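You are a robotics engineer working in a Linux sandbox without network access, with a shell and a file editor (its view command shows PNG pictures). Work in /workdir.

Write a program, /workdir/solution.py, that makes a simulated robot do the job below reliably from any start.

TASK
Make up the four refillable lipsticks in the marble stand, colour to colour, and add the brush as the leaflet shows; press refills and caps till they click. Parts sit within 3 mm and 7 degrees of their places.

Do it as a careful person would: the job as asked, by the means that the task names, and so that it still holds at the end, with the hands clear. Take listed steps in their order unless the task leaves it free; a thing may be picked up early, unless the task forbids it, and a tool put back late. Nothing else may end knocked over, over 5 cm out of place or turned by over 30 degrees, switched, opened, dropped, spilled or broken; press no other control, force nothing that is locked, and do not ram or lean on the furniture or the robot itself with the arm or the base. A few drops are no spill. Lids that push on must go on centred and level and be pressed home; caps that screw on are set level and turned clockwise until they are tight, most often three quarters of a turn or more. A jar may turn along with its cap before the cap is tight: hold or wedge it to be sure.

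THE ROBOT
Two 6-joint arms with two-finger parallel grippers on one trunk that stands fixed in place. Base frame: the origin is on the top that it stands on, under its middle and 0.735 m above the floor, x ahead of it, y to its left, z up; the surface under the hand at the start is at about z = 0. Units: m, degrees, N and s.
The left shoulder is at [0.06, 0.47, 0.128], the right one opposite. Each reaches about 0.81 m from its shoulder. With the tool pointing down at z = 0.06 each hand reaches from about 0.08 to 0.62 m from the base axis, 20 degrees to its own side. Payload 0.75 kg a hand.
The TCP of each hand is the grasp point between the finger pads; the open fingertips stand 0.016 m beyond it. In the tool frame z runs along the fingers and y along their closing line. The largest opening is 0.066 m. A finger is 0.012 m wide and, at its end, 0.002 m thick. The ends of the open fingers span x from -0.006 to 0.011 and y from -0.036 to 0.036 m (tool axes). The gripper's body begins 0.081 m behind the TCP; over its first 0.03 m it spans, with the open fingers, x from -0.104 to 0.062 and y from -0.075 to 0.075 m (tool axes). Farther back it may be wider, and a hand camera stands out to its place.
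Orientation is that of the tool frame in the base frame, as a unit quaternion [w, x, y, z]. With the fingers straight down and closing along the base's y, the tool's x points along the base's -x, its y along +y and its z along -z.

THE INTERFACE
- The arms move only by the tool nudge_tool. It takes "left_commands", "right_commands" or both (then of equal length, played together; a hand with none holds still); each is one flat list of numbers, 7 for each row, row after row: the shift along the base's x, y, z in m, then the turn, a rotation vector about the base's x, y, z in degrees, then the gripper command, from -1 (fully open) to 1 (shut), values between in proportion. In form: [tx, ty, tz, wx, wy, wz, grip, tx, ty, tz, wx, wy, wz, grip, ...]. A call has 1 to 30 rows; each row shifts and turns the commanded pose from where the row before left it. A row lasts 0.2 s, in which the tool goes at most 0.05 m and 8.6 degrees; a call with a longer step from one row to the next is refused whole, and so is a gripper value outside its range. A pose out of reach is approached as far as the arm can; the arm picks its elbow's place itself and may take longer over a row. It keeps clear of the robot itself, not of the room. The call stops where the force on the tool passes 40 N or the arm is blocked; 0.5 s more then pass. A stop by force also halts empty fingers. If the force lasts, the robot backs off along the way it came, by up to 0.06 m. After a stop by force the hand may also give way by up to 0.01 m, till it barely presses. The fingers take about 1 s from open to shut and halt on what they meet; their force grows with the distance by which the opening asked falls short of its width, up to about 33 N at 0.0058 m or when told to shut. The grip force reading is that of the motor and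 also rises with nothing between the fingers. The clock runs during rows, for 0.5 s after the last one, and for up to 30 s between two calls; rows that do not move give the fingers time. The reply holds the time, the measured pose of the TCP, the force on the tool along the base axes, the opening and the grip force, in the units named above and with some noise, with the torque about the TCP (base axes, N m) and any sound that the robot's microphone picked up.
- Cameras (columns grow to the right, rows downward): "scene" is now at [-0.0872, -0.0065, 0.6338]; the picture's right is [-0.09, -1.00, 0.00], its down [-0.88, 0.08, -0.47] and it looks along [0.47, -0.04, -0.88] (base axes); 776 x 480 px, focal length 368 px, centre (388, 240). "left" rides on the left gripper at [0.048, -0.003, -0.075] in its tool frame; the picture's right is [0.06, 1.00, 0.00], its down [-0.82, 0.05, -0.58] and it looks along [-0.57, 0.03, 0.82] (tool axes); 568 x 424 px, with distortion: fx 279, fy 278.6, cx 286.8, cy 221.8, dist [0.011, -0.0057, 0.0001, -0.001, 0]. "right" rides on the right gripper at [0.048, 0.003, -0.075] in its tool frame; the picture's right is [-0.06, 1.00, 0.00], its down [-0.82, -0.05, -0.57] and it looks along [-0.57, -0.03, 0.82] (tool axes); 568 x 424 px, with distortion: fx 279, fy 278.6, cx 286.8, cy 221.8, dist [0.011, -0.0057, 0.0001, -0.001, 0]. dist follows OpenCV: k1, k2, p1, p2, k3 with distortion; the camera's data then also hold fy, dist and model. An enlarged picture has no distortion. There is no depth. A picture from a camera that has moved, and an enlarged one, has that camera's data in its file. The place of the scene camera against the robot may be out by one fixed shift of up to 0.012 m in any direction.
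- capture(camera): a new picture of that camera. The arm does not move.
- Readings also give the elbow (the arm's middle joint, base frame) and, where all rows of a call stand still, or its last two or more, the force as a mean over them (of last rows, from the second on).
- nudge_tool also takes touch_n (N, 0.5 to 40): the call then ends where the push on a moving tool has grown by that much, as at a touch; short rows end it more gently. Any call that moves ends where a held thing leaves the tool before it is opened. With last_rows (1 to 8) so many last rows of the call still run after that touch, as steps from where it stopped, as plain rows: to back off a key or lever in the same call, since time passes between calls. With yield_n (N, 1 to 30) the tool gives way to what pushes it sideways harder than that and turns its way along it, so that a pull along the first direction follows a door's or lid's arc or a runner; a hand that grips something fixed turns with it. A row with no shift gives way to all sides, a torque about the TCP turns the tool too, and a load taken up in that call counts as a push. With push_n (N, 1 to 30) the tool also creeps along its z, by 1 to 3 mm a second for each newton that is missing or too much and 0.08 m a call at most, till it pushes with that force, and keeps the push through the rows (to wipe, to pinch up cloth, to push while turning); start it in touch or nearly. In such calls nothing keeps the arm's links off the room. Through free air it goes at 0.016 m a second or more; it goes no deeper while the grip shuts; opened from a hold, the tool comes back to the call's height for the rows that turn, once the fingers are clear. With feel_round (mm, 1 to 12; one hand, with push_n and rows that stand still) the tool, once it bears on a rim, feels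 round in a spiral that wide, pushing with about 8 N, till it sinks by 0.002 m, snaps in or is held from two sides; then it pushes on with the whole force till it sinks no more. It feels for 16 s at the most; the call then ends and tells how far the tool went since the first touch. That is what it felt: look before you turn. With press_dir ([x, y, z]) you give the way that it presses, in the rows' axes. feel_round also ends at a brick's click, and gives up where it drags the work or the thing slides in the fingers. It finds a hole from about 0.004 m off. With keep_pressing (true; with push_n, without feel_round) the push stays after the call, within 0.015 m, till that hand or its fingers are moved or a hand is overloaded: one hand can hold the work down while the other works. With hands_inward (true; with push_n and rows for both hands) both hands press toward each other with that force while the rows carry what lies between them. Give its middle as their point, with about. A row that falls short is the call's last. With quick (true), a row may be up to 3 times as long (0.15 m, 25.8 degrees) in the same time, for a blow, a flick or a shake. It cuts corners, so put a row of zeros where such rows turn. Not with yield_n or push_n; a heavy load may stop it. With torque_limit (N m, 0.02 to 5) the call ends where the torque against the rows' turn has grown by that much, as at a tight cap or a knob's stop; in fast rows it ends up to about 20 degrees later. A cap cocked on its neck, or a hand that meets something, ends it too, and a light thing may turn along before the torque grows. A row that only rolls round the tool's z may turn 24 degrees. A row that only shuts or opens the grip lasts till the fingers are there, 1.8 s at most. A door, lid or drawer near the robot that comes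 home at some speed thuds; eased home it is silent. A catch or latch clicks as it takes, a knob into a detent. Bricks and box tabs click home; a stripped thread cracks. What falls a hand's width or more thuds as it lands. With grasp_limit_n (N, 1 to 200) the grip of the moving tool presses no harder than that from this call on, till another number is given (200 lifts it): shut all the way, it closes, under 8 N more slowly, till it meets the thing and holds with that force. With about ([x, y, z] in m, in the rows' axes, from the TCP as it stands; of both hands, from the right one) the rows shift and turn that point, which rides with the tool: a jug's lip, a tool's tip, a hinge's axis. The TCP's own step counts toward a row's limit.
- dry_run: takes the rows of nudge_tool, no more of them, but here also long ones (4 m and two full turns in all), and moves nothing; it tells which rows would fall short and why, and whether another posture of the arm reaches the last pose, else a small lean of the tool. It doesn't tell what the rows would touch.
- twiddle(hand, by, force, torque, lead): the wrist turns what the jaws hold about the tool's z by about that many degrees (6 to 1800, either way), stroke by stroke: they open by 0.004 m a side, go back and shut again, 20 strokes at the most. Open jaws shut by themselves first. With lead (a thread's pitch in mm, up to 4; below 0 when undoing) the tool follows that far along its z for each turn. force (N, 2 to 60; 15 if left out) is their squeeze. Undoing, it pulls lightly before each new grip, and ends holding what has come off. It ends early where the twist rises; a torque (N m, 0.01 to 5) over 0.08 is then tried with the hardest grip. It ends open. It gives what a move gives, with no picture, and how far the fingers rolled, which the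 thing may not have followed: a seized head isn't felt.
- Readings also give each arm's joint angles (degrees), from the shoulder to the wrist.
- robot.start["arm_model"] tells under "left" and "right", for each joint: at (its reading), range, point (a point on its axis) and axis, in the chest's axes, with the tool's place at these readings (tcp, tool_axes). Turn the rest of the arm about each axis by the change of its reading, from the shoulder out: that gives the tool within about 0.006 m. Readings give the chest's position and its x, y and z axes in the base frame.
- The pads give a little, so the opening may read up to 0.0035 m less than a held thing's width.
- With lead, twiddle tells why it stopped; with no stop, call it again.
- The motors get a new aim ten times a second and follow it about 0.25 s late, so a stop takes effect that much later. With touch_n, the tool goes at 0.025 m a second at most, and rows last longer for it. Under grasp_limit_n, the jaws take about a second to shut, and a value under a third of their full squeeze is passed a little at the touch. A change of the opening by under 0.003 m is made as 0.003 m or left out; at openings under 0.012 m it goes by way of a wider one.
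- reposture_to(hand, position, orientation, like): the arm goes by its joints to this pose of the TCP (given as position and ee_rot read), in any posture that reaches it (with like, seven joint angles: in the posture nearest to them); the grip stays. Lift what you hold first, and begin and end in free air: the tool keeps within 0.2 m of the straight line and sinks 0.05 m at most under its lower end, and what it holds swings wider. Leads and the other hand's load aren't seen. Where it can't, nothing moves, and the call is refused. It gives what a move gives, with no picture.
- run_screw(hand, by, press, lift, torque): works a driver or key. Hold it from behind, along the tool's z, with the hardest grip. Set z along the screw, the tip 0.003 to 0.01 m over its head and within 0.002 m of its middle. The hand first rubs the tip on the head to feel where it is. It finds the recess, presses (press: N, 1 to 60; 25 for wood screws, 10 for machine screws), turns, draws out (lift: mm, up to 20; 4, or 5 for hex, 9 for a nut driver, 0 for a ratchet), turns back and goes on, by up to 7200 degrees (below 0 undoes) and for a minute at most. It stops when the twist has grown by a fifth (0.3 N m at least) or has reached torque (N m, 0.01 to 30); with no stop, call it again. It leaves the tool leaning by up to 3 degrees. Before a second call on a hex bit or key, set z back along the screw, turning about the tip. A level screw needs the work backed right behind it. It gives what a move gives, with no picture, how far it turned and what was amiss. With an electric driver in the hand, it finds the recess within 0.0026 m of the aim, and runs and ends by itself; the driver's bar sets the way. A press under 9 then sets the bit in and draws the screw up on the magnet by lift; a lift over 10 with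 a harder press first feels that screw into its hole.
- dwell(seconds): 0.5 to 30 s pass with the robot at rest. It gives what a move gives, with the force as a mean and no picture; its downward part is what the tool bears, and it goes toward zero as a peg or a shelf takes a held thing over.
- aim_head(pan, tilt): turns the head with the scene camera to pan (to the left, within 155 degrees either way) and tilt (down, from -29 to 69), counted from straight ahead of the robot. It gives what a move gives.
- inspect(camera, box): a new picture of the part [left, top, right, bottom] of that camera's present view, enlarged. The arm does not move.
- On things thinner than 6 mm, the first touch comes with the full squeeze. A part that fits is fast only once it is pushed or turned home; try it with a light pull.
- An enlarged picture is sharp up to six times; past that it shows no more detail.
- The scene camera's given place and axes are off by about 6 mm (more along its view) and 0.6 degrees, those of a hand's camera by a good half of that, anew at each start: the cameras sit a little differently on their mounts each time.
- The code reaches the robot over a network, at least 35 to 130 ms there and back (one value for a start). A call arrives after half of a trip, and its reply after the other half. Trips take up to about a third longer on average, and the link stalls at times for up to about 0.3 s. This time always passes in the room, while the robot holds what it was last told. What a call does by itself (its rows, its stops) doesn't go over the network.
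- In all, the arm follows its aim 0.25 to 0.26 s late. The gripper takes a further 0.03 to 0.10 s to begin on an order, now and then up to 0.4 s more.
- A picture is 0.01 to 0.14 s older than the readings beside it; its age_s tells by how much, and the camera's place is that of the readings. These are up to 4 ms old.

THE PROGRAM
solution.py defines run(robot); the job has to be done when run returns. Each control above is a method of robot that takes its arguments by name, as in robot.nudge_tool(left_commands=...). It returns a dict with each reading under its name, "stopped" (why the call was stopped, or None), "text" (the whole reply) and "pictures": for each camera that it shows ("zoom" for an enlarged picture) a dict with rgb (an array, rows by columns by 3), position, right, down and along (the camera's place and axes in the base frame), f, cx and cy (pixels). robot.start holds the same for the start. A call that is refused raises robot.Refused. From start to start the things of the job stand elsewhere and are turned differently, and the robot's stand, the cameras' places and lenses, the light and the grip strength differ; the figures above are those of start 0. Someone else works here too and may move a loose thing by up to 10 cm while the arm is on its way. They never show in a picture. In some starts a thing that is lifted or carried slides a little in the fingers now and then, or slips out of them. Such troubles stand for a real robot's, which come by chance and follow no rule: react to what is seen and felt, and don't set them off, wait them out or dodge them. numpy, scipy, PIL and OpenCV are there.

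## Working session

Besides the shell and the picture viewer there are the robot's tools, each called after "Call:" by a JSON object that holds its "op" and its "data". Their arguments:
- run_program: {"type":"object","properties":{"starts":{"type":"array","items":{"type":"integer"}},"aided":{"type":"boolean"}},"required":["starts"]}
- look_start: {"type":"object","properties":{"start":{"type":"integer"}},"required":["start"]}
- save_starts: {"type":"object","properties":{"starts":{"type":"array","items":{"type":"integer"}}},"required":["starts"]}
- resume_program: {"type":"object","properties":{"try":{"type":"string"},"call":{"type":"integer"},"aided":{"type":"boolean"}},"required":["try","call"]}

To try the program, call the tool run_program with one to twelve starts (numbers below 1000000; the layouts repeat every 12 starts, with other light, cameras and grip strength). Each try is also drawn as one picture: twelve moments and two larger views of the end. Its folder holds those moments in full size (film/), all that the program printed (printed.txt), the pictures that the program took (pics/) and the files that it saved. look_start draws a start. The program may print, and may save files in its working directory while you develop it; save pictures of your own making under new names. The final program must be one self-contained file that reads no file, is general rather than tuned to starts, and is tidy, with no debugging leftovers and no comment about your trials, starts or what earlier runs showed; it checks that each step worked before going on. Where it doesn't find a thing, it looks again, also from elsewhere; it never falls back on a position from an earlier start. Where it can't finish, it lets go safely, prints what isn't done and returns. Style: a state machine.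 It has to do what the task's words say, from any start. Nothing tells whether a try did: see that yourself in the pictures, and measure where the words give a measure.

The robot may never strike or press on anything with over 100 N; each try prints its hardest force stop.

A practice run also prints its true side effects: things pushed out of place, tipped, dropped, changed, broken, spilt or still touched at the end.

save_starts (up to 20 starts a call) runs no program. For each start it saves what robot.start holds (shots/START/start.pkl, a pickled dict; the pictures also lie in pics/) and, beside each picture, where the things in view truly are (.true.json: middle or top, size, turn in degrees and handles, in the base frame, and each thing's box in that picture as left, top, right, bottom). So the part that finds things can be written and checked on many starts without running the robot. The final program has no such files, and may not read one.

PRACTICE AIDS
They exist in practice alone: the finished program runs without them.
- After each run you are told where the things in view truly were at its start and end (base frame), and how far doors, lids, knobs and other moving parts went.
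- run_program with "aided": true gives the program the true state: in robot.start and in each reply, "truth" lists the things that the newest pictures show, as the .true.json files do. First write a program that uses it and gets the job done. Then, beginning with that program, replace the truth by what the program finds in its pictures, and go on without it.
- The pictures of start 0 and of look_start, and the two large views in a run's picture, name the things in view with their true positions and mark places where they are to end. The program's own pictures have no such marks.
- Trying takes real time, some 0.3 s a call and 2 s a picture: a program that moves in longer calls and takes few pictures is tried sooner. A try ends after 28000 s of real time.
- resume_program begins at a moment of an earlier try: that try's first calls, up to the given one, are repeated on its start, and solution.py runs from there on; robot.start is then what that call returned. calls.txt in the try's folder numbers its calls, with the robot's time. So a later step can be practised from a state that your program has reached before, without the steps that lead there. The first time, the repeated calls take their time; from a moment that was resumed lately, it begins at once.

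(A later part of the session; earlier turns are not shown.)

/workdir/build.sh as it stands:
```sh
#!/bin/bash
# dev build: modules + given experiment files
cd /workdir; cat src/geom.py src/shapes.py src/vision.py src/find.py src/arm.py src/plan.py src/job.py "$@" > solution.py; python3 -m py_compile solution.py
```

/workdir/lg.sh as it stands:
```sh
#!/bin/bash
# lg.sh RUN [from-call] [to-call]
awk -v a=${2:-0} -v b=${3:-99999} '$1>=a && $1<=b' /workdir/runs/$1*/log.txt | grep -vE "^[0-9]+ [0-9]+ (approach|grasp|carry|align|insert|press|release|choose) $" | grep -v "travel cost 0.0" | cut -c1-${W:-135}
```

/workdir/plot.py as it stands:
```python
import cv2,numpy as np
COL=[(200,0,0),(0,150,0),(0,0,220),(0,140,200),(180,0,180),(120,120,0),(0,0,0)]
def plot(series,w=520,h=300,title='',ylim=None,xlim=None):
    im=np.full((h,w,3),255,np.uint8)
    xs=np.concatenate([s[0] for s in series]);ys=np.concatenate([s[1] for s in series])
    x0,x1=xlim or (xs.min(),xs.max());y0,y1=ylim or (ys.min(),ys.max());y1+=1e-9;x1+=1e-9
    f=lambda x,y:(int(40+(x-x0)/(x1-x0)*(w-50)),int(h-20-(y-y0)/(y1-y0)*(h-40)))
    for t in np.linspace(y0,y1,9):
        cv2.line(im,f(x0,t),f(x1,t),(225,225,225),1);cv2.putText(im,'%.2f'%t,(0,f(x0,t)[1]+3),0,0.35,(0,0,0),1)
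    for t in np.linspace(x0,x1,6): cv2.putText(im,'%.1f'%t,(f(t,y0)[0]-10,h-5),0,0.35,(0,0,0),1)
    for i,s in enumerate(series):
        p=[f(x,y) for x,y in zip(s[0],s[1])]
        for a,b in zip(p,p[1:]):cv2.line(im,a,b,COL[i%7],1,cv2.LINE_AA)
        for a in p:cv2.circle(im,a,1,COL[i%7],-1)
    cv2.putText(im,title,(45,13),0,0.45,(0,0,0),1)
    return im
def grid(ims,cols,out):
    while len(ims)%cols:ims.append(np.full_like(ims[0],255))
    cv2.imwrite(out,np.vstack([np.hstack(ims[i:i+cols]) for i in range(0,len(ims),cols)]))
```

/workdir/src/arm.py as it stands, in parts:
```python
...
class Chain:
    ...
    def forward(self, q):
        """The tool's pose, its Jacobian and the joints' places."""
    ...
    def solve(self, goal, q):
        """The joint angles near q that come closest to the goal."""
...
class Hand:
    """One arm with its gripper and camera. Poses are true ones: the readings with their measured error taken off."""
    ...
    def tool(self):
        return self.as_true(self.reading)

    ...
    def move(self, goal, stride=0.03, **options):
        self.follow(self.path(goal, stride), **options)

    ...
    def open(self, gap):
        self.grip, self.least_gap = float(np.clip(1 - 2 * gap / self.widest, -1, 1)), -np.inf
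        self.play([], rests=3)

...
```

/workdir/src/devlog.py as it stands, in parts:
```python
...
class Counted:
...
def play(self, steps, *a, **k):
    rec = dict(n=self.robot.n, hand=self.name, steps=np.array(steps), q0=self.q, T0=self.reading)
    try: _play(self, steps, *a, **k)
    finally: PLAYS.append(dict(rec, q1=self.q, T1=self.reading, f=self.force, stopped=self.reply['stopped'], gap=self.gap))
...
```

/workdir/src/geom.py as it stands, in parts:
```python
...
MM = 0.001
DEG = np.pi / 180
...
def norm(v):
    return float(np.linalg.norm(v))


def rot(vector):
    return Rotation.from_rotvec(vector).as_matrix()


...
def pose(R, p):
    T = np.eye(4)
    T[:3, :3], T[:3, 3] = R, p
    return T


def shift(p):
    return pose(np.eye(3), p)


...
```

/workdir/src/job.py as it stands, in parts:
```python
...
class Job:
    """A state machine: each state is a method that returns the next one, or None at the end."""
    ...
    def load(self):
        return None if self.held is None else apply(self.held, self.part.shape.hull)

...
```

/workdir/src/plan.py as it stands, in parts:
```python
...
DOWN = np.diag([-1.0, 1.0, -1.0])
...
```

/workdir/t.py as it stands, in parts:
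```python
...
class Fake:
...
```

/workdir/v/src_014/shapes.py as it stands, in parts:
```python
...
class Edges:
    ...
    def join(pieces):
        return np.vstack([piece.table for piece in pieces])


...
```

```bash
cd /workdir && ./lg.sh 016_start1 | head -120
```

```text
0 0 prepare 
3 5 fingers 1.00 [-2.2 0.8 3.0 -0.0 -0.2 0.4]
6 10 fingers 1.00 [-0.1 -1.2 4.1 0.0 0.1 -0.0]
6 10 survey 
12 12 overview [164.6 -17.3 25.7 -111.5]
12 12 found petal cap 0.89 [270.2 297.6 27.1] [-0.0 0.0 1.0] True
12 12 found coral cap 0.88 [207.4 300.2 27.2] [-0.0 0.0 1.0] True
12 12 found coral case 0.87 [151.5 202.8 18.4] [-0.0 0.0 1.0] True
12 12 found coral refill 0.87 [106.5 -233.6 32.1] [-0.0 0.0 1.0] True
12 12 found brush 0.86 [269.0 -278.6 16.7] [-0.1 -1.0 -0.0] True
12 12 found ruby cap 0.84 [270.3 211.0 27.1] [-0.0 0.0 1.0] True
12 12 found petal refill 0.82 [202.7 -310.8 32.0] [0.0 -0.0 1.0] True
12 12 found plum refill 0.82 [116.8 -304.6 32.0] [-0.0 0.0 1.0] True
12 12 found ruby refill 0.81 [191.7 -239.2 32.1] [-0.0 0.0 1.0] True
12 12 found ruby case 0.73 [84.5 293.2 18.1] [-0.0 -0.0 1.0] True
12 12 found plum cap 0.73 [209.5 213.9 27.2] [-0.0 0.0 1.0] True
12 12 found plum case 0.70 [145.3 291.1 18.2] [-0.0 0.0 1.0] True
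12 12 found petal case 0.70 [86.4 207.7 19.1] [-0.0 0.0 1.0] True
12 12 plan plum case cost 0.54 left lean 7
13 39 calibrate 
15 43 stand 0.86
19 50 part 0.71 [3.1 -2.3 -1.1 0.3 0.3 0.6]
19 50 strangers [102.0]
21 51 part 0.64 [-1.3 -0.1 0.5 -0.1 0.6 -0.1]
23 54 at [0.4 -0.1 0.0 -0.1 0.0 -0.1]
24 56 shut 23.0 32.9
27 59 held 0.90 [-0.1 -0.1 -2.8 0.7 -0.6 -0.1]
27 59 use cost 1.10 True
28 63 over [83.1 41.2 53.0 0.0 79.8 -14.2]
29 63 held 0.93 [0.1 -0.1 -0.0 -0.0 0.1 0.0]
29 63 stand 0.87
29 63 foot [2.0 1.1 38.1] [4.6 1.5 37.4] tilt 2.5
31 65 held 0.89 [0.2 0.1 -0.2 -0.2 0.2 0.0]
31 65 stand 0.88
31 65 foot [-0.8 0.7 10.8] [0.1 1.0 10.2] tilt 0.8
38 73 settled [1.2 -0.5 3.8] 6
39 73 held 0.94 [0.0 -0.1 -0.1 0.3 0.0 -0.0]
39 73 stand 0.85
39 73 foot [1.2 -0.5 3.8] [0.8 -0.4 3.9] tilt 0.5
46 80 settled [0.2 0.6 3.1] 6
47 80 held 0.93 [-0.0 -0.0 0.0 0.2 -0.0 -0.0]
47 80 stand 0.87
47 80 foot [0.2 0.6 3.1] [0.0 0.5 3.0] tilt 0.2
48 82 push [-0.7 2.2 -1.3] [0.9 -2.2 1.8] 2.6 False
49 83 push [-0.9 -0.3 -5.1] [1.8 -3.2 2.7] 3.5 False
50 85 push [-0.6 -0.1 -11.4] [0.1 -2.3 2.1] 2.9 False
51 86 push [-0.6 -0.1 -12.3] [0.3 -1.4 7.7] 8.5 False
51 86 pressed plum case 8.5 False
52 88 ease [-0.5 -0.1 -12.3] [1.0 0.6 -0.6]
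55 91 stand 0.88
55 91 check plum case 0.70 [-0.3 -0.0 -2.0 0.7 0.1 0.0] False
55 91 plan petal case cost 0.31 left lean 0
60 101 part 0.79 [2.7 -2.9 -6.9 2.3 0.6 2.0]
60 101 strangers [122.4 160.8]
62 103 part 0.78 [-1.0 0.6 -0.0 1.0 -0.1 0.2]
64 106 at [0.0 -0.5 -0.1 0.0 0.2 0.4]
65 108 shut 22.9 32.6
68 111 held 0.94 [0.3 -0.0 -1.4 -0.0 1.1 0.0]
68 111 use cost 0.55 True
69 114 over [81.6 33.2 65.3 -1.2 79.6 14.3]
70 114 held 0.94 [-0.0 0.4 0.4 -0.6 0.5 0.0]
70 114 stand 0.94
70 114 foot [-3.0 0.2 44.0] [-4.5 0.6 44.3] tilt 1.3
72 116 held 0.93 [0.1 -0.3 -0.0 0.6 0.2 -0.0]
72 116 stand 0.94
72 116 foot [1.3 1.7 9.5] [1.7 1.5 9.6] tilt 0.7
79 124 settled [-0.6 0.6 3.6] 6
80 124 held 0.92 [0.0 -0.0 0.0 0.1 0.1 -0.0]
80 124 stand 0.94
80 124 foot [-0.6 0.6 3.6] [-0.2 0.4 3.5] tilt 0.3
81 126 push [0.7 1.2 -4.1] [-0.2 1.8 0.2] 1.8 False
82 127 push [1.0 -0.7 -6.1] [0.5 -1.7 2.7] 4.3 False
83 128 push [0.3 -1.1 -9.9] [-1.5 -1.8 2.6] 4.2 False
84 129 push [0.4 -1.4 -12.0] [-0.5 -2.9 2.4] 4.0 False
85 130 push [0.3 -1.4 -14.7] [0.0 -3.6 2.2] 3.8 False
86 132 push [0.3 -1.5 -15.0] [-0.3 -4.8 9.2] 10.8 False
86 132 pressed petal case 10.8 False
87 133 ease [0.3 -1.4 -14.9] [-0.8 -4.7 -0.6]
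90 137 stand 0.98
90 137 check petal case 0.78 [0.9 -2.7 -6.7 0.9 0.5 -0.0] False
90 137 plan plum refill cost 0.01 right lean 0
92 143 calibrate 
94 146 stand 0.70
98 154 part 0.69 [-9.8 7.5 3.0 1.0 -0.3 1.7]
98 154 strangers [346.9]
100 156 part 0.71 [0.8 -1.7 -0.5 -0.3 0.2 -0.6]
102 159 at [-0.2 0.3 0.2 0.0 0.1 0.0]
103 160 shut 15.299999999999999 32.8
106 163 held 0.97 [-1.1 -0.1 -0.7 0.3 -0.8 0.0]
106 163 use cost 0.02 True
107 166 over [76.7 11.7 97.6 7.3 73.2 6.9]
108 166 held 0.93 [0.3 0.2 -0.3 -0.3 0.1 -0.0]
108 166 stand 0.78
108 166 foot [0.5 -1.1 47.4] [2.3 -4.9 44.6] tilt 2.0
110 168 held 0.87 [0.4 -0.2 -0.8 0.4 0.0 0.0]
110 168 stand 0.81
110 168 foot [-0.6 -1.8 28.5] [-1.3 -1.7 29.7] tilt 0.8
113 172 settled [-0.3 0.4 22.0] 3
114 172 held 0.90 [0.1 0.1 -0.2 -0.2 -0.0 -0.0]
114 172 stand 0.78
114 172 foot [-0.3 0.4 22.0] [-0.8 0.3 22.0] tilt 0.2
115 173 push [-0.4 -1.2 16.7] [0.1 1.0 1.5] 2.2 False
116 174 push [-0.4 -1.7 10.0] [0.1 0.2 1.3] 2.0 False
117 176 push [-0.3 -1.0 4.8] [-0.5 0.9 1.8] 2.5 False
118 177 push [-0.2 -0.4 4.6] [-0.4 -0.1 7.6] 8.3 False
119 178 push [0.2 0.0 4.2] [1.4 -0.6 12.9] 13.6 False
120 179 push [0.8 1.3 3.9] [-0.1 -0.8 17.3] 18.0 False
121 ! None ['heard: snap']
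121 180 push [1.1 1.7 2.8] [0.2 -2.6 19.6] 20.3 True
121 180 pressed plum refill 20.3 True
122 182 ease [0.0 -2.0 3.9] [0.6 -0.4 -1.8]
125 185 stand 0.84
125 185 check plum refill 0.60 [-0.8 -0.8 -0.4 -0.8 1.0 -0.0] True
125 185 plan plum cap cost 0.41 left lean 14
131 198 part 0.79 [5.1 1.0 -0.3 1.1 -1.6 1.8]
131 198 strangers [592.7 298.2 5.6 22.4]
131 198 survey 
138 205 overview [164.4 -17.2 26.1 -111.6]
138 205 plan plum cap cost 0.41 left lean 14
142 215 part 0.79 [5.3 1.4 0.2 1.2 -1.6 2.2]
```

```bash
cd /workdir && cat > fr2.py <<'E'
from dev import *
from t import Fake
import sys
for run in sys.argv[1:]:
    M,P=pickle.load(open(f'runs/{run}/moves.pkl','rb'))
    fk=Fake(int(run.split('start')[1])%12);H={n:Hand(fk,n) for n in ('left','right')}
    last={}
    for p in P:
        h=H[p['hand']];J=h.chain.forward(p['q1'])[1];tau=J[:3].T@p['f']
        if len(p['steps']) and p['hand'] in last:
            d=p['steps'].sum(0)
            if norm(d[:3])<0.03:
                dc=np.linalg.solve(J,d)/DEG;dq=(p['q1']-p['q0'])/DEG
                print(p['n'],p['hand'][0],'dc',dc,'dq',dq,'t0',last[p['hand']][:3],'t1',tau[:3])
        last[p['hand']]=tau
E
export OMP_NUM_THREADS=1; python3 fr2.py 016_start1 | sed -n 3,45p | cut -c1-190
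```

```text
17 l dc [ 2.09  1.88  0.93 -1.93 -1.49  4.18] dq [ 1.53  1.24  1.11 -2.02 -1.33  3.69] t0 [ 0.21 -0.27 -1.48] t1 [-0.28 -0.33 -0.51]
21 l dc [-1.27  5.98  1.77  0.33 -7.59 -1.19] dq [-1.17  5.34  1.77  0.23 -6.9  -0.85] t0 [ 0.35 -0.49 -0.77] t1 [ 0.28 -0.46 -0.87]
22 l dc [-0.18  1.03  0.45  0.04 -1.54 -0.28] dq [-0.37  0.99  0.49  0.16 -1.68 -0.63] t0 [ 0.28 -0.46 -0.87] t1 [ 0.23 -0.34 -0.58]
24 l dc [-0.   -2.7  -2.19  0.32  3.45 -0.46] dq [ 0.01 -2.28 -1.38 -0.04  3.44  0.11] t0 [ 0.69 -0.57 -1.45] t1 [0.15 0.6  0.87]
29 l dc [ 0.73 -2.49  7.97 -0.88 -8.82  1.53] dq [ 0.82 -1.53  8.07 -0.68 -8.96  0.73] t0 [-0.19  1.56  2.78] t1 [-0.22 -0.33 -2.4 ]
31 l dc [-0.94  1.94  0.43  1.1  -0.92  0.  ] dq [-0.16  0.09  0.95  0.81 -1.31  0.2 ] t0 [-0.22 -0.33 -2.4 ] t1 [ 0.25 -0.7  -0.51]
32 l dc [-0.18  0.3  -1.29  0.1   0.34 -0.89] dq [-0.12  0.46 -0.78 -0.07  0.38 -0.19] t0 [ 0.25 -0.7  -0.51] t1 [-0.12  1.06  2.43]
33 l dc [-0.05 -1.79  1.09  0.16 -0.23 -0.34] dq [-0.18 -0.22  0.25  0.33 -0.22 -0.35] t0 [-0.12  1.06  2.43] t1 [ 0.08 -0.33 -2.04]
34 l dc [ 0.75 -0.    0.12 -0.38 -0.    0.  ] dq [-0.01 -0.08  0.24 -0.08 -0.1  -0.24] t0 [ 0.08 -0.33 -2.04] t1 [-0.28 -0.31 -2.34]
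35 l dc [ 0.15  1.73 -0.91 -0.1   0.28  0.  ] dq [ 0.29  0.14 -0.01 -0.35  0.22  0.06] t0 [-0.28 -0.31 -2.34] t1 [-0.22  0.6   1.75]
36 l dc [-0.83  0.   -0.12  0.45 -0.    0.  ] dq [-0.18 -0.04  0.01  0.51  0.11  0.01] t0 [-0.22  0.6   1.75] t1 [0.55 0.85 2.35]
37 l dc [-0.    0.03 -0.14 -0.46 -0.26 -0.  ] dq [-0.15  0.12 -0.24 -0.08 -0.22 -0.2 ] t0 [0.55 0.85 2.35] t1 [0.09 0.17 1.56]
39 l dc [ 0.98 -1.79  1.2  -0.62 -0.27  0.91] dq [ 0.35 -0.4   0.39 -0.87 -0.29  0.5 ] t0 [0.09 0.17 1.56] t1 [ 0.15  0.06 -1.87]
40 l dc [ 0.    1.77 -0.    0.45  0.01  0.06] dq [ 0.08  0.21  0.41  0.39 -0.05  0.22] t0 [ 0.15  0.06 -1.87] t1 [-0.36 -0.64 -0.1 ]
41 l dc [-0.78  0.03 -1.26 -0.33  0.01 -0.  ] dq [-0.14  0.04 -0.26 -0.17 -0.22 -0.02] t0 [-0.36 -0.64 -0.1 ] t1 [0.55 1.18 1.95]
42 l dc [-0.    0.   -0.14  0.    0.39  0.  ] dq [-0.02  0.02 -0.06  0.    0.04 -0.02] t0 [0.55 1.18 1.95] t1 [0.43 0.96 1.84]
43 l dc [-0.    0.   -0.08  0.    0.25 -0.  ] dq [-0.04  0.05 -0.5  -0.29  0.65 -0.04] t0 [0.43 0.96 1.84] t1 [0.12 1.36 2.49]
44 l dc [ 0.74 -1.71  1.3   0.52 -0.5  -0.  ] dq [-0.   -0.04  0.04  0.55 -0.24  0.09] t0 [0.12 1.36 2.49] t1 [-0.21  0.69 -1.04]
45 l dc [ 0.08 -0.1   0.39 -0.43 -0.17  0.01] dq [ 0.03 -0.32  0.97 -0.18 -0.68  0.08] t0 [-0.21  0.69 -1.04] t1 [ 0.37 -0.2  -2.24]
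47 l dc [ 0.    1.92  0.63 -0.01 -0.93  0.  ] dq [ 0.08  0.11  0.61 -0.05 -0.39 -0.14] t0 [ 0.37 -0.2  -2.24] t1 [-0.37 -1.17 -1.18]
48 l dc [-0.    0.3   0.63 -0.   -0.93  0.  ] dq [ 0.08  0.31  0.24 -0.1  -1.06  0.1 ] t0 [-0.37 -1.17 -1.18] t1 [-0.81 -1.77 -1.77]
49 l dc [-0.    0.26  0.48 -0.   -0.74  0.  ] dq [-0.01  0.47  0.37 -0.02 -0.67 -0.08] t0 [-0.81 -1.77 -1.77] t1 [ 0.09 -1.37 -1.3 ]
50 l dc [-0.    0.16  0.29 -0.   -0.46  0.  ] dq [-0.    0.05  0.08 -0.   -0.13  0.  ] t0 [ 0.09 -1.37 -1.3 ] t1 [-0.08 -4.45 -2.86]
51 l dc [ 0.   -0.4  -0.61  0.    1.01 -0.01] dq [-0.01  0.   -0.    0.    0.   -0.01] t0 [-0.08 -4.45 -2.86] t1 [-0.6   0.38  0.33]
56 l dc [-0.   -0.19 -0.68 -0.    0.87  0.  ] dq [ 0.04 -0.18 -0.26 -0.06  0.75  0.05] t0 [-0.19  1.   -0.13] t1 [0.11 1.43 1.04]
58 l dc [-0.82  2.61  0.85  0.62 -1.78 -0.01] dq [-0.13  1.42  1.12  0.34 -1.58  0.13] t0 [-0.15  0.16 -1.05] t1 [ 0.05 -0.38 -0.53]
62 l dc [ 0.96  4.63  1.45 -0.67 -4.77  0.97] dq [ 0.35  4.55  1.41 -0.72 -4.33  0.51] t0 [ 0.54 -0.59 -0.77] t1 [-0.25 -0.54 -0.71]
63 l dc [-0.75  0.31  0.51  0.5  -1.15  0.07] dq [-0.24  0.42  0.4   0.6  -1.15  0.04] t0 [-0.25 -0.54 -0.71] t1 [ 0.23 -0.67 -0.94]
65 l dc [-0.   -2.38 -1.99  0.05  2.65  0.  ] dq [-0.1  -1.35 -1.13  0.06  2.65 -0.11] t0 [ 0.46 -1.82 -1.97] t1 [0.49 0.76 0.48]
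72 l dc [ 1.14  0.41  0.2  -0.94 -0.7  -0.02] dq [ 0.51  0.3   0.48 -0.77 -0.84 -0.25] t0 [ 0.01 -1.02 -0.77] t1 [-0.38 -0.78 -0.85]
73 l dc [ 0.02  0.2  -1.24  0.01 -0.   -0.  ] dq [ 0.02  0.54 -1.06 -0.17  0.53 -0.03] t0 [-0.38 -0.78 -0.85] t1 [0.33 1.02 2.46]
74 l dc [-0.   -1.85  1.72  0.4  -0.53  0.84] dq [ 0.03 -0.49  1.14  0.31 -0.82  0.61] t0 [0.33 1.02 2.46] t1 [ 0.06 -0.02 -2.16]
75 l dc [ 0.    1.56 -1.05 -0.32  0.38  0.  ] dq [ 0.09  0.04 -0.2  -0.27  0.09  0.26] t0 [ 0.06 -0.02 -2.16] t1 [0.01 0.44 1.9 ]
76 l dc [-0.74  0.09 -0.08  0.35  0.19  0.  ] dq [ 0.01  0.23 -0.37  0.03  0.62 -0.1 ] t0 [0.01 0.44 1.9 ] t1 [0.25 0.79 1.84]
77 l dc [-0.13 -1.62  1.09  0.12 -0.54  0.  ] dq [-0.11  0.06 -0.13  0.25 -0.03  0.07] t0 [0.25 0.79 1.84] t1 [-0.28 -0.2  -2.02]
78 l dc [-0.01 -0.2   0.4  -0.33 -0.4   0.  ] dq [-0.05 -0.5   1.02  0.07 -0.92 -0.06] t0 [-0.28 -0.2  -2.02] t1 [-0.13  0.32 -1.7 ]
80 l dc [-0.    1.94  0.52  0.01 -0.9   0.01] dq [-0.01  0.39  0.83 -0.26 -1.12  0.08] t0 [-0.13  0.32 -1.7 ] t1 [-0.05  0.03  0.46]
81 l dc [ 0.    0.35  0.56 -0.   -0.91  0.01] dq [-0.03  0.19  0.07  0.07 -0.68 -0.04] t0 [-0.05  0.03  0.46] t1 [-0.11 -1.53 -1.31]
82 l dc [ 0.    0.24  0.36 -0.   -0.6   0.  ] dq [ 0.01  0.3   0.23  0.17 -0.54  0.06] t0 [-0.11 -1.53 -1.31] t1 [ 0.92 -1.47 -1.22]
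83 l dc [ 0.    0.19  0.27 -0.   -0.46  0.  ] dq [ 0.01 -0.06  0.55 -0.02 -0.81  0.02] t0 [ 0.92 -1.47 -1.22] t1 [ 0.5  -1.47 -1.53]
84 l dc [ 0.    0.19  0.26 -0.   -0.45  0.  ] dq [ 0.01  0.18  0.23 -0.   -0.41  0.02] t0 [ 0.5  -1.47 -1.53] t1 [ 0.3  -1.44 -1.71]
85 l dc [ 0.    0.19  0.26 -0.   -0.45  0.  ] dq [ 0.   -0.09  0.23 -0.01 -0.3   0.01] t0 [ 0.3  -1.44 -1.71] t1 [ 0.55 -5.17 -4.13]
86 l dc [ 0.   -0.59 -0.7   0.01  1.29 -0.01] dq [-0.   -0.03  0.03  0.   -0.   -0.  ] t0 [ 0.55 -5.17 -4.13] t1 [ 0.8  -0.07 -1.16]
```

```bash
cd /workdir && python3 - <<'E'
import pickle
s=pickle.load(open('shots/0/start.pkl','rb'))
import pprint;pprint.pprint(s['arm_model']['right'],width=200)
E
sed -n 1,40p runs/016_start1/calls.txt
```

```text
{'at': [50.09, 6.85, 0.0, 72.65, 0.0, 101.57, 49.81],
 'axis': [[0.0, 0.0, 1.0], [-0.7671, 0.6416, 0.0], [0.0, 0.0, 0.0], [-0.7671, 0.6416, 0.0], [0.6308, 0.7542, 0.1822], [-0.7671, 0.6416, 0.0], [-0.012, -0.0143, -0.9998]],
 'point': [[0.06, -0.47, -0.048], [0.06, -0.47, 0.0], [0.06, -0.47, 0.0], [0.1209, -0.3972, 0.2908], [0.2471, -0.2463, 0.3272], [0.3101, -0.1709, 0.3455], [0.3089, -0.1724, 0.2407]],
 'range': [[-175.0, 175.0], [-104.0, 70.0], [0.0, 0.0], [2.0, 178.0], [-175.0, 175.0], [-105.0, 126.0], [-175.0, 175.0]],
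 'slides': [False, False, False, False, False, False, False],
 'tcp': [0.3078, -0.1738, 0.1457],
 'tool_axes': [[-0.9999, -0.0041, 0.0112], [-0.0043, 0.9999, -0.0143], [-0.0112, -0.0143, -0.9998]]}
1 2.1 s nudge_tool
2 5.3 s nudge_tool
3 5.3 s inspect
4 7.3 s nudge_tool
5 10.0 s nudge_tool
6 10.1 s inspect
7 11.4 s nudge_tool
8 12.5 s aim_head
9 12.5 s inspect
10 12.6 s inspect
11 12.8 s inspect
12 12.9 s inspect
13 38.6 s nudge_tool
14 42.6 s nudge_tool
15 42.6 s inspect
16 45.1 s nudge_tool
17 48.5 s nudge_tool
18 49.6 s nudge_tool
19 49.7 s inspect
20 51.4 s nudge_tool
21 51.4 s inspect
22 53.5 s nudge_tool
23 54.5 s nudge_tool
24 56.3 s nudge_tool
25 57.9 s nudge_tool
26 59.4 s nudge_tool
27 59.5 s inspect
28 63.3 s nudge_tool
29 63.5 s inspect
30 65.3 s nudge_tool
31 65.3 s inspect
32 67.1 s nudge_tool
33 68.1 s nudge_tool
34 69.0 s nudge_tool
35 70.0 s nudge_tool
36 71.0 s nudge_tool
37 71.9 s nudge_tool
38 72.9 s nudge_tool
39 73.0 s inspect
40 74.6 s nudge_tool
```

```bash
cd /workdir && cat > src/x_fine.py <<'E'

def run(robot):
    robot = Counted(robot)
    job = Job(robot); out = []
    for hand, place, yaw in ((job.table.hands[0], [0.16, -0.06, 0.12], -80), (job.table.hands[1], [0.16, 0.05, 0.12], 80)):
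        job.hand = hand
        for h in job.table.hands:
            h.move(pose(DOWN, [0.22, h.tool[1, 3], 0.24])); h.move(pose(DOWN, [0.24, 0.4 * np.sign(h.chain.points[0, 1]), 0.22]))
        goal = pose(rot(Z * yaw * DEG) @ DOWN, place)
        hand.move(shift(0.08 * Z) @ goal); hand.move(goal)
        q0 = hand.q.copy(); qc = q0.copy()
        def go(tag, dq, rows=1, rests=1):
            nonlocal qc
            qs = [qc + np.array(dq) * DEG * k / rows for k in range(rows + 1)]; qc = qs[-1]
            Ts = [hand.chain.forward(q)[0] for q in qs]
            hand.play(list(map(twist, Ts[1:], Ts)), rests=rests)
            out.append((hand.name, tag, (qc - q0) / DEG, (hand.q - q0) / DEG, hand.force, hand.reply[hand.name + '_torque'], (hand.reading[:3, 3] - place) / MM))
        E6 = np.eye(6)
        if hand.name == 'left':
            for j in (2, 1, 4):
                for k in range(10): go('step%d' % j, -0.25 * E6[j])
                go('wait', 0 * E6[0], rests=8)
                for k in range(10): go('step%d' % j, 0.25 * E6[j])
                go('wait', 0 * E6[0], rests=8)
        J = hand.chain.forward(q0)[1]; down = np.linalg.solve(J, [0, 0, -MM, 0, 0, 0]) / DEG
        slack = np.sign(down) * np.array([0, 1.6, 0.85, 0, 0.1, 0])
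        for rows in (1, 3, 8):
            for k in range(3):
                go('up', -20 * down - slack, 2, 0)
                go('runup', 12 * down + slack, rows)
                go('down%d' % rows, 4 * down, rows)
                go('down%d' % rows, 4 * down, rows)
    with open('fine.txt', 'w') as f:
        for o in out: f.write('%s %-7s qc %s q %s F %s T %s p %s\n' % (o[0][0], o[1], *[np.array2string(np.array(v), formatter={'float_kind': lambda x: '%5.2f' % x}) for v in o[2:]]))
E
./build.sh src/devlog.py src/x_fine.py
```

```text
(no output)
```

Call:
{"op": "run_program", "data": {"starts": [1]}}

```text
start 1: the program ran to its end; ended at 206 s after 150 calls; force stops 0; side effects: none; picture: runs/017_start1/film.png
truly, at the start (base frame, m): marble stand middle [0.143, -0.025, 0.013], turned -112.0 degrees; lipstick case middle [0.064, 0.285, 0.019], turned -87.0 degrees; lipstick case middle [0.13, 0.195, 0.019], turned -87.0 degrees; lipstick case middle [0.066, 0.2, 0.019], turned -87.0 degrees; lipstick case middle [0.124, 0.283, 0.019], turned -87.0 degrees; short lip brush middle [0.245, -0.285, 0.017], turned -4.0 degrees; lipstick refill middle [0.169, -0.246, 0.032], turned -94.0 degrees; refill case cap middle [0.248, 0.202, 0.028], turned -87.0 degrees; lipstick refill middle [0.084, -0.24, 0.032], turned -44.0 degrees; refill case cap middle [0.186, 0.291, 0.028], turned -87.0 degrees; lipstick refill middle [0.179, -0.317, 0.032], turned 6.0 degrees; refill case cap middle [0.248, 0.288, 0.028], turned -87.0 degrees; lipstick refill middle [0.094, -0.311, 0.032], turned 56.0 degrees; refill case cap middle [0.188, 0.205, 0.028], turned -87.0 degrees; refill leaflet middle [0.493, -0.083, 0.133], turned -85.0 degrees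; case tray middle [0.156, 0.244, 0.008], turned -87.0 degrees
truly, at the end (base frame, m): marble stand middle [0.143, -0.025, 0.013], turned -112.0 degrees; lipstick case middle [0.064, 0.285, 0.019], turned -87.0 degrees; lipstick case middle [0.13, 0.195, 0.019], turned -87.0 degrees; lipstick case middle [0.066, 0.2, 0.019], turned -87.0 degrees; lipstick case middle [0.124, 0.283, 0.019], turned -87.0 degrees; short lip brush middle [0.245, -0.285, 0.017], turned -4.0 degrees; lipstick refill middle [0.169, -0.246, 0.032], turned -94.0 degrees; refill case cap middle [0.248, 0.202, 0.028], turned -87.0 degrees; lipstick refill middle [0.084, -0.24, 0.032], turned -44.0 degrees; refill case cap middle [0.186, 0.291, 0.028], turned -87.0 degrees; lipstick refill middle [0.179, -0.317, 0.032], turned 6.0 degrees; refill case cap middle [0.248, 0.288, 0.028], turned -87.0 degrees; lipstick refill middle [0.094, -0.311, 0.032], turned 56.0 degrees; refill case cap middle [0.188, 0.205, 0.028], turned -87.0 degrees; case tray middle [0.156, 0.244, 0.008], turned -87.0 degrees; refill tray middle [0.157, -0.28, 0.009], turned -94.0 degrees
```

```bash
cd /workdir && python3 - <<'E'
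import re,numpy as np
for l in open('runs/017_start1/fine.txt'):
    a=[np.array(x.split(),float) for x in re.findall(r'\[(.*?)\]',l.replace('-',' -'))]
    f=lambda v,p='%5.2f':' '.join(p%x for x in v)
    tag=l.split()[1]
    if tag.startswith(('step','wait')):
        print(l[:9],'qc',f(a[0][[1,2,4]]),'| q',f(a[1]),'| F',f(a[2],'%5.1f'),'|T',f(a[3]))
    elif tag!='up': print(l[:9],'e',f((a[0]-a[1])[[0,1,2,4]]),'p',f(a[4],'%5.1f'))
E
```

```text
l step2   qc  0.00 -0.25  0.00 | q  0.01  0.02 -0.06 -0.00  0.04 -0.06 | F   2.4  -7.3  -0.7 |T  0.07  0.01  0.03
l step2   qc  0.00 -0.50  0.00 | q -0.01 -0.00 -0.16  0.12 -0.23 -0.08 | F   1.7  -4.1  -0.5 |T  0.07  0.02  0.05
l step2   qc  0.00 -0.75  0.00 | q  0.02  0.17 -0.58  0.09  0.33 -0.15 | F  -0.5   1.8  -3.0 |T -0.06 -0.05  0.02
l step2   qc  0.00 -1.00  0.00 | q -0.02  0.01 -0.58  0.12  0.18 -0.18 | F  -0.4   0.6  -3.5 |T  0.06 -0.06  0.02
l step2   qc  0.00 -1.25  0.00 | q  0.01  0.09 -0.80  0.12  0.32 -0.15 | F   0.7   1.4  -2.5 |T  0.06 -0.04  0.04
l step2   qc  0.00 -1.50  0.00 | q  0.07 -0.04 -0.96 -0.09 -0.55 -0.01 | F   0.7  -4.2   0.1 |T -0.07 -0.02  0.05
l step2   qc  0.00 -1.75  0.00 | q  0.07 -0.02 -1.49 -0.03  0.20 -0.01 | F   0.0   2.9  -2.6 |T -0.03 -0.04  0.04
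l step2   qc  0.00 -2.00  0.00 | q  0.05 -0.00 -1.57  0.02 -0.22 -0.03 | F   1.4  -8.2   0.8 |T  0.07 -0.05  0.09
l step2   qc  0.00 -2.25  0.00 | q  0.06 -0.10 -1.90  0.04  0.04 -0.02 | F   0.1   3.2  -1.9 |T -0.07 -0.05  0.06
l step2   qc  0.00 -2.50  0.00 | q  0.09 -0.17 -1.83 -0.00 -0.36 -0.14 | F   0.1  -1.3  -1.3 |T  0.03  0.01  0.07
l wait    qc  0.00 -2.50  0.00 | q  0.05 -0.26 -1.81  0.09 -0.36 -0.19 | F   0.3  -1.1  -1.5 |T  0.04  0.01  0.08
l step2   qc  0.00 -2.25  0.00 | q  0.09 -0.32 -1.31  0.03 -1.06 -0.14 | F   1.8 -10.5   1.5 |T  0.07 -0.05  0.05
l step2   qc  0.00 -2.00  0.00 | q  0.06 -0.30 -1.22  0.09 -0.92 -0.18 | F   1.8 -11.6   0.3 |T  0.03  0.07 -0.05
l step2   qc  0.00 -1.75  0.00 | q  0.07 -0.19 -1.41  0.07 -0.67 -0.16 | F   2.0  -9.7   1.3 |T  0.06  0.03 -0.06
l step2   qc  0.00 -1.50  0.00 | q  0.09 -0.37 -1.17 -0.05 -0.33 -0.07 | F   1.5  -4.0   0.4 |T  0.00  0.02 -0.07
l step2   qc  0.00 -1.25  0.00 | q  0.12 -0.33 -0.68 -0.07 -0.71 -0.12 | F   1.9  -9.9   0.8 |T  0.00  0.02 -0.08
l step2   qc  0.00 -1.00  0.00 | q  0.10 -0.44 -0.41  0.03 -0.20 -0.14 | F  -0.3   1.8  -2.1 |T -0.06  0.03 -0.06
l step2   qc  0.00 -0.75  0.00 | q  0.12 -0.30 -0.43  0.03 -0.32 -0.12 | F   2.3  -9.0   1.8 |T  0.02  0.05 -0.05
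l step2   qc  0.00 -0.50  0.00 | q  0.15 -0.31  0.23  0.01 -0.81 -0.01 | F   2.5  -9.9   1.6 |T  0.04  0.03 -0.02
l step2   qc  0.00 -0.25  0.00 | q  0.12 -0.31  0.21  0.08 -0.71 -0.04 | F   2.1 -10.3   0.8 |T -0.01  0.05 -0.03
l step2   qc  0.00  0.00  0.00 | q  0.13 -0.57  0.67  0.19 -0.41 -0.11 | F   1.4  -3.2  -0.5 |T -0.04 -0.05  0.01
l wait    qc  0.00  0.00  0.00 | q  0.10 -0.47  0.45  0.27 -0.19 -0.22 | F   0.5  -2.8   0.0 |T  0.01 -0.04 -0.02
l step1   qc -0.25  0.00  0.00 | q  0.13 -0.51  0.53  0.19 -0.32 -0.19 | F   2.9 -10.0   1.9 |T  0.07  0.01  0.00
l step1   qc -0.50  0.00  0.00 | q  0.16 -0.56  0.52  0.18 -0.11 -0.17 | F  -0.2  -1.3  -1.7 |T -0.12 -0.01 -0.01
l step1   qc -0.75  0.00  0.00 | q  0.15 -0.59  0.44  0.27 -0.07 -0.17 | F   1.1  -4.3  -0.3 |T  0.08  0.00 -0.02
l step1   qc -1.00  0.00  0.00 | q  0.18 -0.72  0.48  0.18  0.09 -0.14 | F  -0.2   0.1  -2.4 |T -0.09 -0.04  0.01
l step1   qc -1.25  0.00  0.00 | q  0.18 -1.37  0.47 -0.03 -0.40 -0.14 | F   0.8  -7.9   0.4 |T  0.07  0.06 -0.02
l step1   qc -1.50  0.00  0.00 | q  0.19 -1.42  0.53 -0.05 -0.25 -0.13 | F   0.9  -2.4  -0.9 |T -0.08  0.04 -0.05
l step1   qc -1.75  0.00  0.00 | q  0.18 -1.61  0.50  0.04 -0.11 -0.15 | F   0.2  -3.9  -0.9 |T  0.07 -0.05  0.00
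l step1   qc -2.00  0.00  0.00 | q  0.21 -1.62  0.23 -0.05  0.24 -0.11 | F  -0.4  -0.3  -2.8 |T -0.08 -0.03 -0.02
l step1   qc -2.25  0.00  0.00 | q  0.17 -2.22  0.11  0.14 -0.07 -0.15 | F   1.0  -7.8   0.7 |T  0.05 -0.05 -0.03
l step1   qc -2.50  0.00  0.00 | q  0.20 -2.21  0.06  0.12  0.13 -0.12 | F   0.0   0.0  -1.7 |T -0.04 -0.07 -0.03
l wait    qc -2.50  0.00  0.00 | q  0.18 -2.34  0.14  0.14  0.01 -0.14 | F  -0.8  -0.1  -1.6 |T -0.07 -0.02 -0.03
l step1   qc -2.25  0.00  0.00 | q  0.22 -2.24 -0.06  0.08 -0.13 -0.11 | F   1.7  -8.8   0.9 |T  0.08  0.00  0.00
l step1   qc -2.00  0.00  0.00 | q  0.18 -2.25  0.02  0.17 -0.28 -0.14 | F   1.3  -8.0   2.1 |T  0.06  0.03 -0.07
l step1   qc -1.75  0.00  0.00 | q  0.21 -2.39  0.26 -0.00 -0.23 -0.11 | F   0.1  -1.4  -0.4 |T -0.10  0.00 -0.05
l step1   qc -1.50  0.00  0.00 | q  0.21 -2.40  0.27  0.01 -0.39 -0.12 | F   1.9  -4.5   1.3 |T  0.04  0.05 -0.02
l step1   qc -1.25  0.00  0.00 | q  0.24 -2.41  0.38  0.03  0.08 -0.09 | F  -1.4   5.8  -1.3 |T -0.05 -0.04 -0.01
l step1   qc -1.00  0.00  0.00 | q  0.22 -2.47  0.47  0.07 -0.28 -0.10 | F   0.7   0.8   0.7 |T  0.06  0.00  0.00
l step1   qc -0.75  0.00  0.00 | q  0.24 -2.04  0.48  0.07  0.02 -0.08 | F  -1.2   8.3  -1.6 |T -0.04 -0.06 -0.02
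l step1   qc -0.50  0.00  0.00 | q  0.20 -2.15  0.70  0.11 -0.41 -0.12 | F   0.6  -0.4   1.3 |T  0.06  0.00  0.02
l step1   qc -0.25  0.00  0.00 | q  0.20 -1.72  0.54  0.15 -0.26 -0.12 | F  -1.8   6.0  -1.5 |T -0.06 -0.04  0.00
l step1   qc  0.00  0.00  0.00 | q  0.17 -1.60  0.49  0.15 -0.34 -0.15 | F   0.6   3.4   1.1 |T  0.08  0.00  0.00
l wait    qc  0.00  0.00  0.00 | q  0.18 -1.61  0.58  0.15 -0.42 -0.14 | F  -0.6   2.6   0.3 |T  0.02  0.03  0.04
l step4   qc  0.00  0.00 -0.25 | q  0.21 -1.52  0.72  0.13 -0.50 -0.11 | F  -1.0   7.9  -1.1 |T -0.06 -0.01  0.02
l step4   qc  0.00  0.00 -0.50 | q  0.21 -1.49  0.69  0.13 -0.49 -0.11 | F  -1.0   5.7  -1.1 |T  0.02 -0.01  0.00
l step4   qc  0.00  0.00 -0.75 | q  0.19 -1.41  0.65  0.06 -0.62 -0.13 | F  -1.4   6.3  -1.7 |T  0.06  0.01 -0.03
l step4   qc  0.00  0.00 -1.00 | q  0.21 -1.45  0.74  0.05 -1.40 -0.11 | F   0.1   4.3  -0.1 |T  0.06  0.08 -0.03
l step4   qc  0.00  0.00 -1.25 | q  0.21 -1.11  0.22  0.04 -1.06 -0.11 | F  -2.2   8.9  -2.6 |T -0.07  0.04 -0.02
l step4   qc  0.00  0.00 -1.50 | q  0.25 -1.04  0.13 -0.06 -1.70 -0.07 | F   0.6   0.3   0.7 |T  0.03  0.03  0.03
l step4   qc  0.00  0.00 -1.75 | q  0.22 -1.04  0.14  0.01 -1.63 -0.11 | F  -2.0   6.6  -1.3 |T -0.05  0.03 -0.02
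l step4   qc  0.00  0.00 -2.00 | q  0.23 -1.04  0.18  0.00 -2.39 -0.10 | F   0.3  -3.1   1.2 |T  0.09  0.03 -0.02
l step4   qc  0.00  0.00 -2.25 | q  0.23 -1.05  0.20  0.00 -2.41 -0.10 | F   0.8   0.1   0.9 |T  0.06  0.06 -0.01
l step4   qc  0.00  0.00 -2.50 | q  0.25 -1.10  0.27 -0.01 -2.26 -0.07 | F  -2.1   8.1  -1.6 |T -0.06  0.09 -0.01
l wait    qc  0.00  0.00 -2.50 | q  0.26 -1.01  0.09 -0.01 -2.18 -0.07 | F  -1.4   8.0  -1.6 |T -0.03  0.02  0.02
l step4   qc  0.00  0.00 -2.25 | q  0.26 -0.98  0.04 -0.01 -2.15 -0.06 | F  -1.6   4.9  -1.6 |T -0.06  0.03  0.00
l step4   qc  0.00  0.00 -2.00 | q  0.24 -1.05  0.21  0.00 -2.41 -0.09 | F   0.7  -2.5   1.7 |T  0.07  0.05 -0.05
l step4   qc  0.00  0.00 -1.75 | q  0.25 -1.11  0.32  0.06 -2.22 -0.07 | F   0.2  -2.8   0.7 |T -0.03 -0.04 -0.03
l step4   qc  0.00  0.00 -1.50 | q  0.25 -0.91  0.50  0.01 -2.10 -0.07 | F   0.2  -7.2   0.9 |T  0.08 -0.03  0.00
l step4   qc  0.00  0.00 -1.25 | q  0.26 -0.97  0.32  0.11 -1.21 -0.06 | F  -0.6   3.9  -1.1 |T  0.02 -0.04 -0.02
l step4   qc  0.00  0.00 -1.00 | q  0.22 -0.93  0.24  0.20 -1.25 -0.10 | F   0.5  -2.9   1.4 |T  0.08 -0.01  0.01
l step4   qc  0.00  0.00 -0.75 | q  0.21 -0.96  0.49  0.00 -1.15 -0.11 | F   0.9  -0.9   0.9 |T -0.11  0.01 -0.05
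l step4   qc  0.00  0.00 -0.50 | q  0.21 -0.96  0.49  0.00 -1.15 -0.11 | F   0.3  -5.1   1.7 |T  0.00  0.01 -0.01
l step4   qc  0.00  0.00 -0.25 | q  0.23 -1.11  0.71  0.03 -0.66 -0.10 | F   0.4   1.2  -0.2 |T -0.02 -0.07 -0.01
l step4   qc  0.00  0.00  0.00 | q  0.24 -1.11  0.82  0.03 -0.77 -0.08 | F   1.5  -6.1   1.5 |T  0.02 -0.04 -0.02
l wait    qc  0.00  0.00  0.00 | q  0.27 -0.96  0.62  0.01 -0.56 -0.06 | F   0.9  -6.1   1.4 |T  0.04  0.01 -0.03
l runup   e -0.28 -0.29  0.70 -0.49 p  -4.2   1.9  11.2
l down1   e -0.24 -0.27  0.95 -0.54 p  -4.1   1.1   8.8
l down1   e -0.28 -0.19  0.79 -0.52 p  -4.2   1.5   4.6
l runup   e -0.28 -0.22  0.18  0.04 p  -4.0   1.8   9.2
l down1   e -0.30 -0.13  0.11  0.02 p  -4.2   2.0   5.7
l down1   e -0.28  0.02 -0.29  0.27 p  -4.1   2.5   1.0
l runup   e -0.24  0.02 -0.27  0.31 p  -4.6   2.3   9.1
l down1   e -0.28  0.05 -0.22  0.32 p  -4.6   2.0   5.6
l down1   e -0.27 -0.03 -0.05  0.13 p  -4.8   2.0   1.8
l runup   e -0.29 -0.47  0.57 -0.10 p  -3.9   1.0   8.9
l down3   e -0.27  0.12 -0.32  0.36 p  -4.0   2.3   5.8
l down3   e -0.28  0.22 -0.44  0.37 p  -4.2   2.6   2.1
l runup   e -0.25 -0.21  0.18 -0.08 p  -4.6   2.1   9.3
l down3   e -0.29 -0.01  0.07  0.08 p  -4.7   1.8   6.6
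l down3   e -0.32  0.12 -0.38  0.25 p  -5.1   2.7   1.4
l runup   e -0.27  0.23 -0.54  0.62 p  -4.6   2.1   9.6
l down3   e -0.33  0.30 -0.44  0.38 p  -4.9   2.5   6.8
l down3   e -0.29  0.48 -0.56  0.47 p  -4.6   2.6   3.9
l runup   e -0.29  0.01  0.92 -0.61 p  -4.1   1.6  15.2
l down8   e -0.30  0.04  0.67 -0.46 p  -4.0   1.8  10.2
l down8   e -0.28  0.13  0.31 -0.27 p  -4.1   2.3   5.1
l runup   e -0.28 -0.08  0.23 -0.25 p  -4.9   2.5  10.7
l down8   e -0.26  0.13  0.10 -0.18 p  -4.8   2.6   8.1
l down8   e -0.25  0.09  0.46 -0.34 p  -4.6   1.9   5.6
l runup   e -0.28  0.06  0.78 -0.50 p  -3.5   1.8  14.9
l down8   e -0.25  0.16  0.05 -0.12 p  -3.6   2.8   8.1
l down8   e -0.27  0.00  0.55 -0.47 p  -3.7   2.2   5.2
r runup   e -0.04  1.38  0.23 -0.22 p  -1.3  -2.7  22.1
r down1   e -0.01  1.32  0.23 -0.24 p  -1.2  -2.6  17.5
r down1   e -0.03  1.41 -0.07 -0.11 p  -1.2  -3.1  12.8
r runup   e -0.07  1.41  0.09  0.05 p  -1.5  -2.2  21.7
r down1   e -0.06  1.39 -0.02  0.03 p  -1.4  -2.5  16.8
r down1   e -0.05  1.33 -0.26  0.23 p  -1.6  -2.5  11.1
r runup   e -0.05  1.42  0.17 -0.22 p  -1.9  -2.8  22.2
r down1   e -0.03  1.34  0.17 -0.30 p  -1.7  -2.9  17.4
r down1   e -0.03  1.35 -0.35 -0.11 p  -1.8  -4.0  10.8
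r runup   e -0.04  1.69 -0.33  0.00 p  -2.0  -3.8  22.1
r down3   e -0.04  1.59 -0.35 -0.03 p  -2.0  -3.8  17.0
r down3   e -0.04  1.68 -0.45 -0.00 p  -2.0  -4.0  13.2
r runup   e -0.10  1.54 -0.06 -0.09 p  -1.9  -3.2  22.1
r down3   e -0.10  1.61 -0.87  0.33 p  -2.0  -4.4  14.4
r down3   e -0.07  1.65 -0.84  0.34 p  -2.0  -4.2  10.9
r runup   e -0.09  1.60 -0.28  0.06 p  -1.9  -3.4  21.5
r down3   e -0.08  1.58 -0.72  0.29 p  -2.1  -4.0  14.9
r down3   e -0.10  1.66 -0.47  0.04 p  -2.0  -3.9  13.0
r runup   e -0.10  1.40  0.07 -0.34 p  -2.2  -3.5  21.5
r down8   e -0.06  1.40 -0.29 -0.21 p  -2.1  -4.2  15.5
r down8   e -0.05  1.34 -0.03 -0.42 p  -2.0  -3.9  12.4
r runup   e -0.07  1.27  0.19 -0.65 p  -1.9  -4.2  20.9
r down8   e -0.06  1.26  0.06 -0.50 p  -1.8  -4.0  16.1
r down8   e -0.06  1.39  0.04 -0.45 p  -1.8  -3.8  13.2
r runup   e -0.11  1.76 -1.05  0.51 p  -2.2  -4.5  18.9
r down8   e -0.08  1.81 -0.76  0.20 p  -1.4  -4.6  16.8
r down8   e -0.11  1.74 -0.66  0.17 p  -1.6  -4.2  12.7
```

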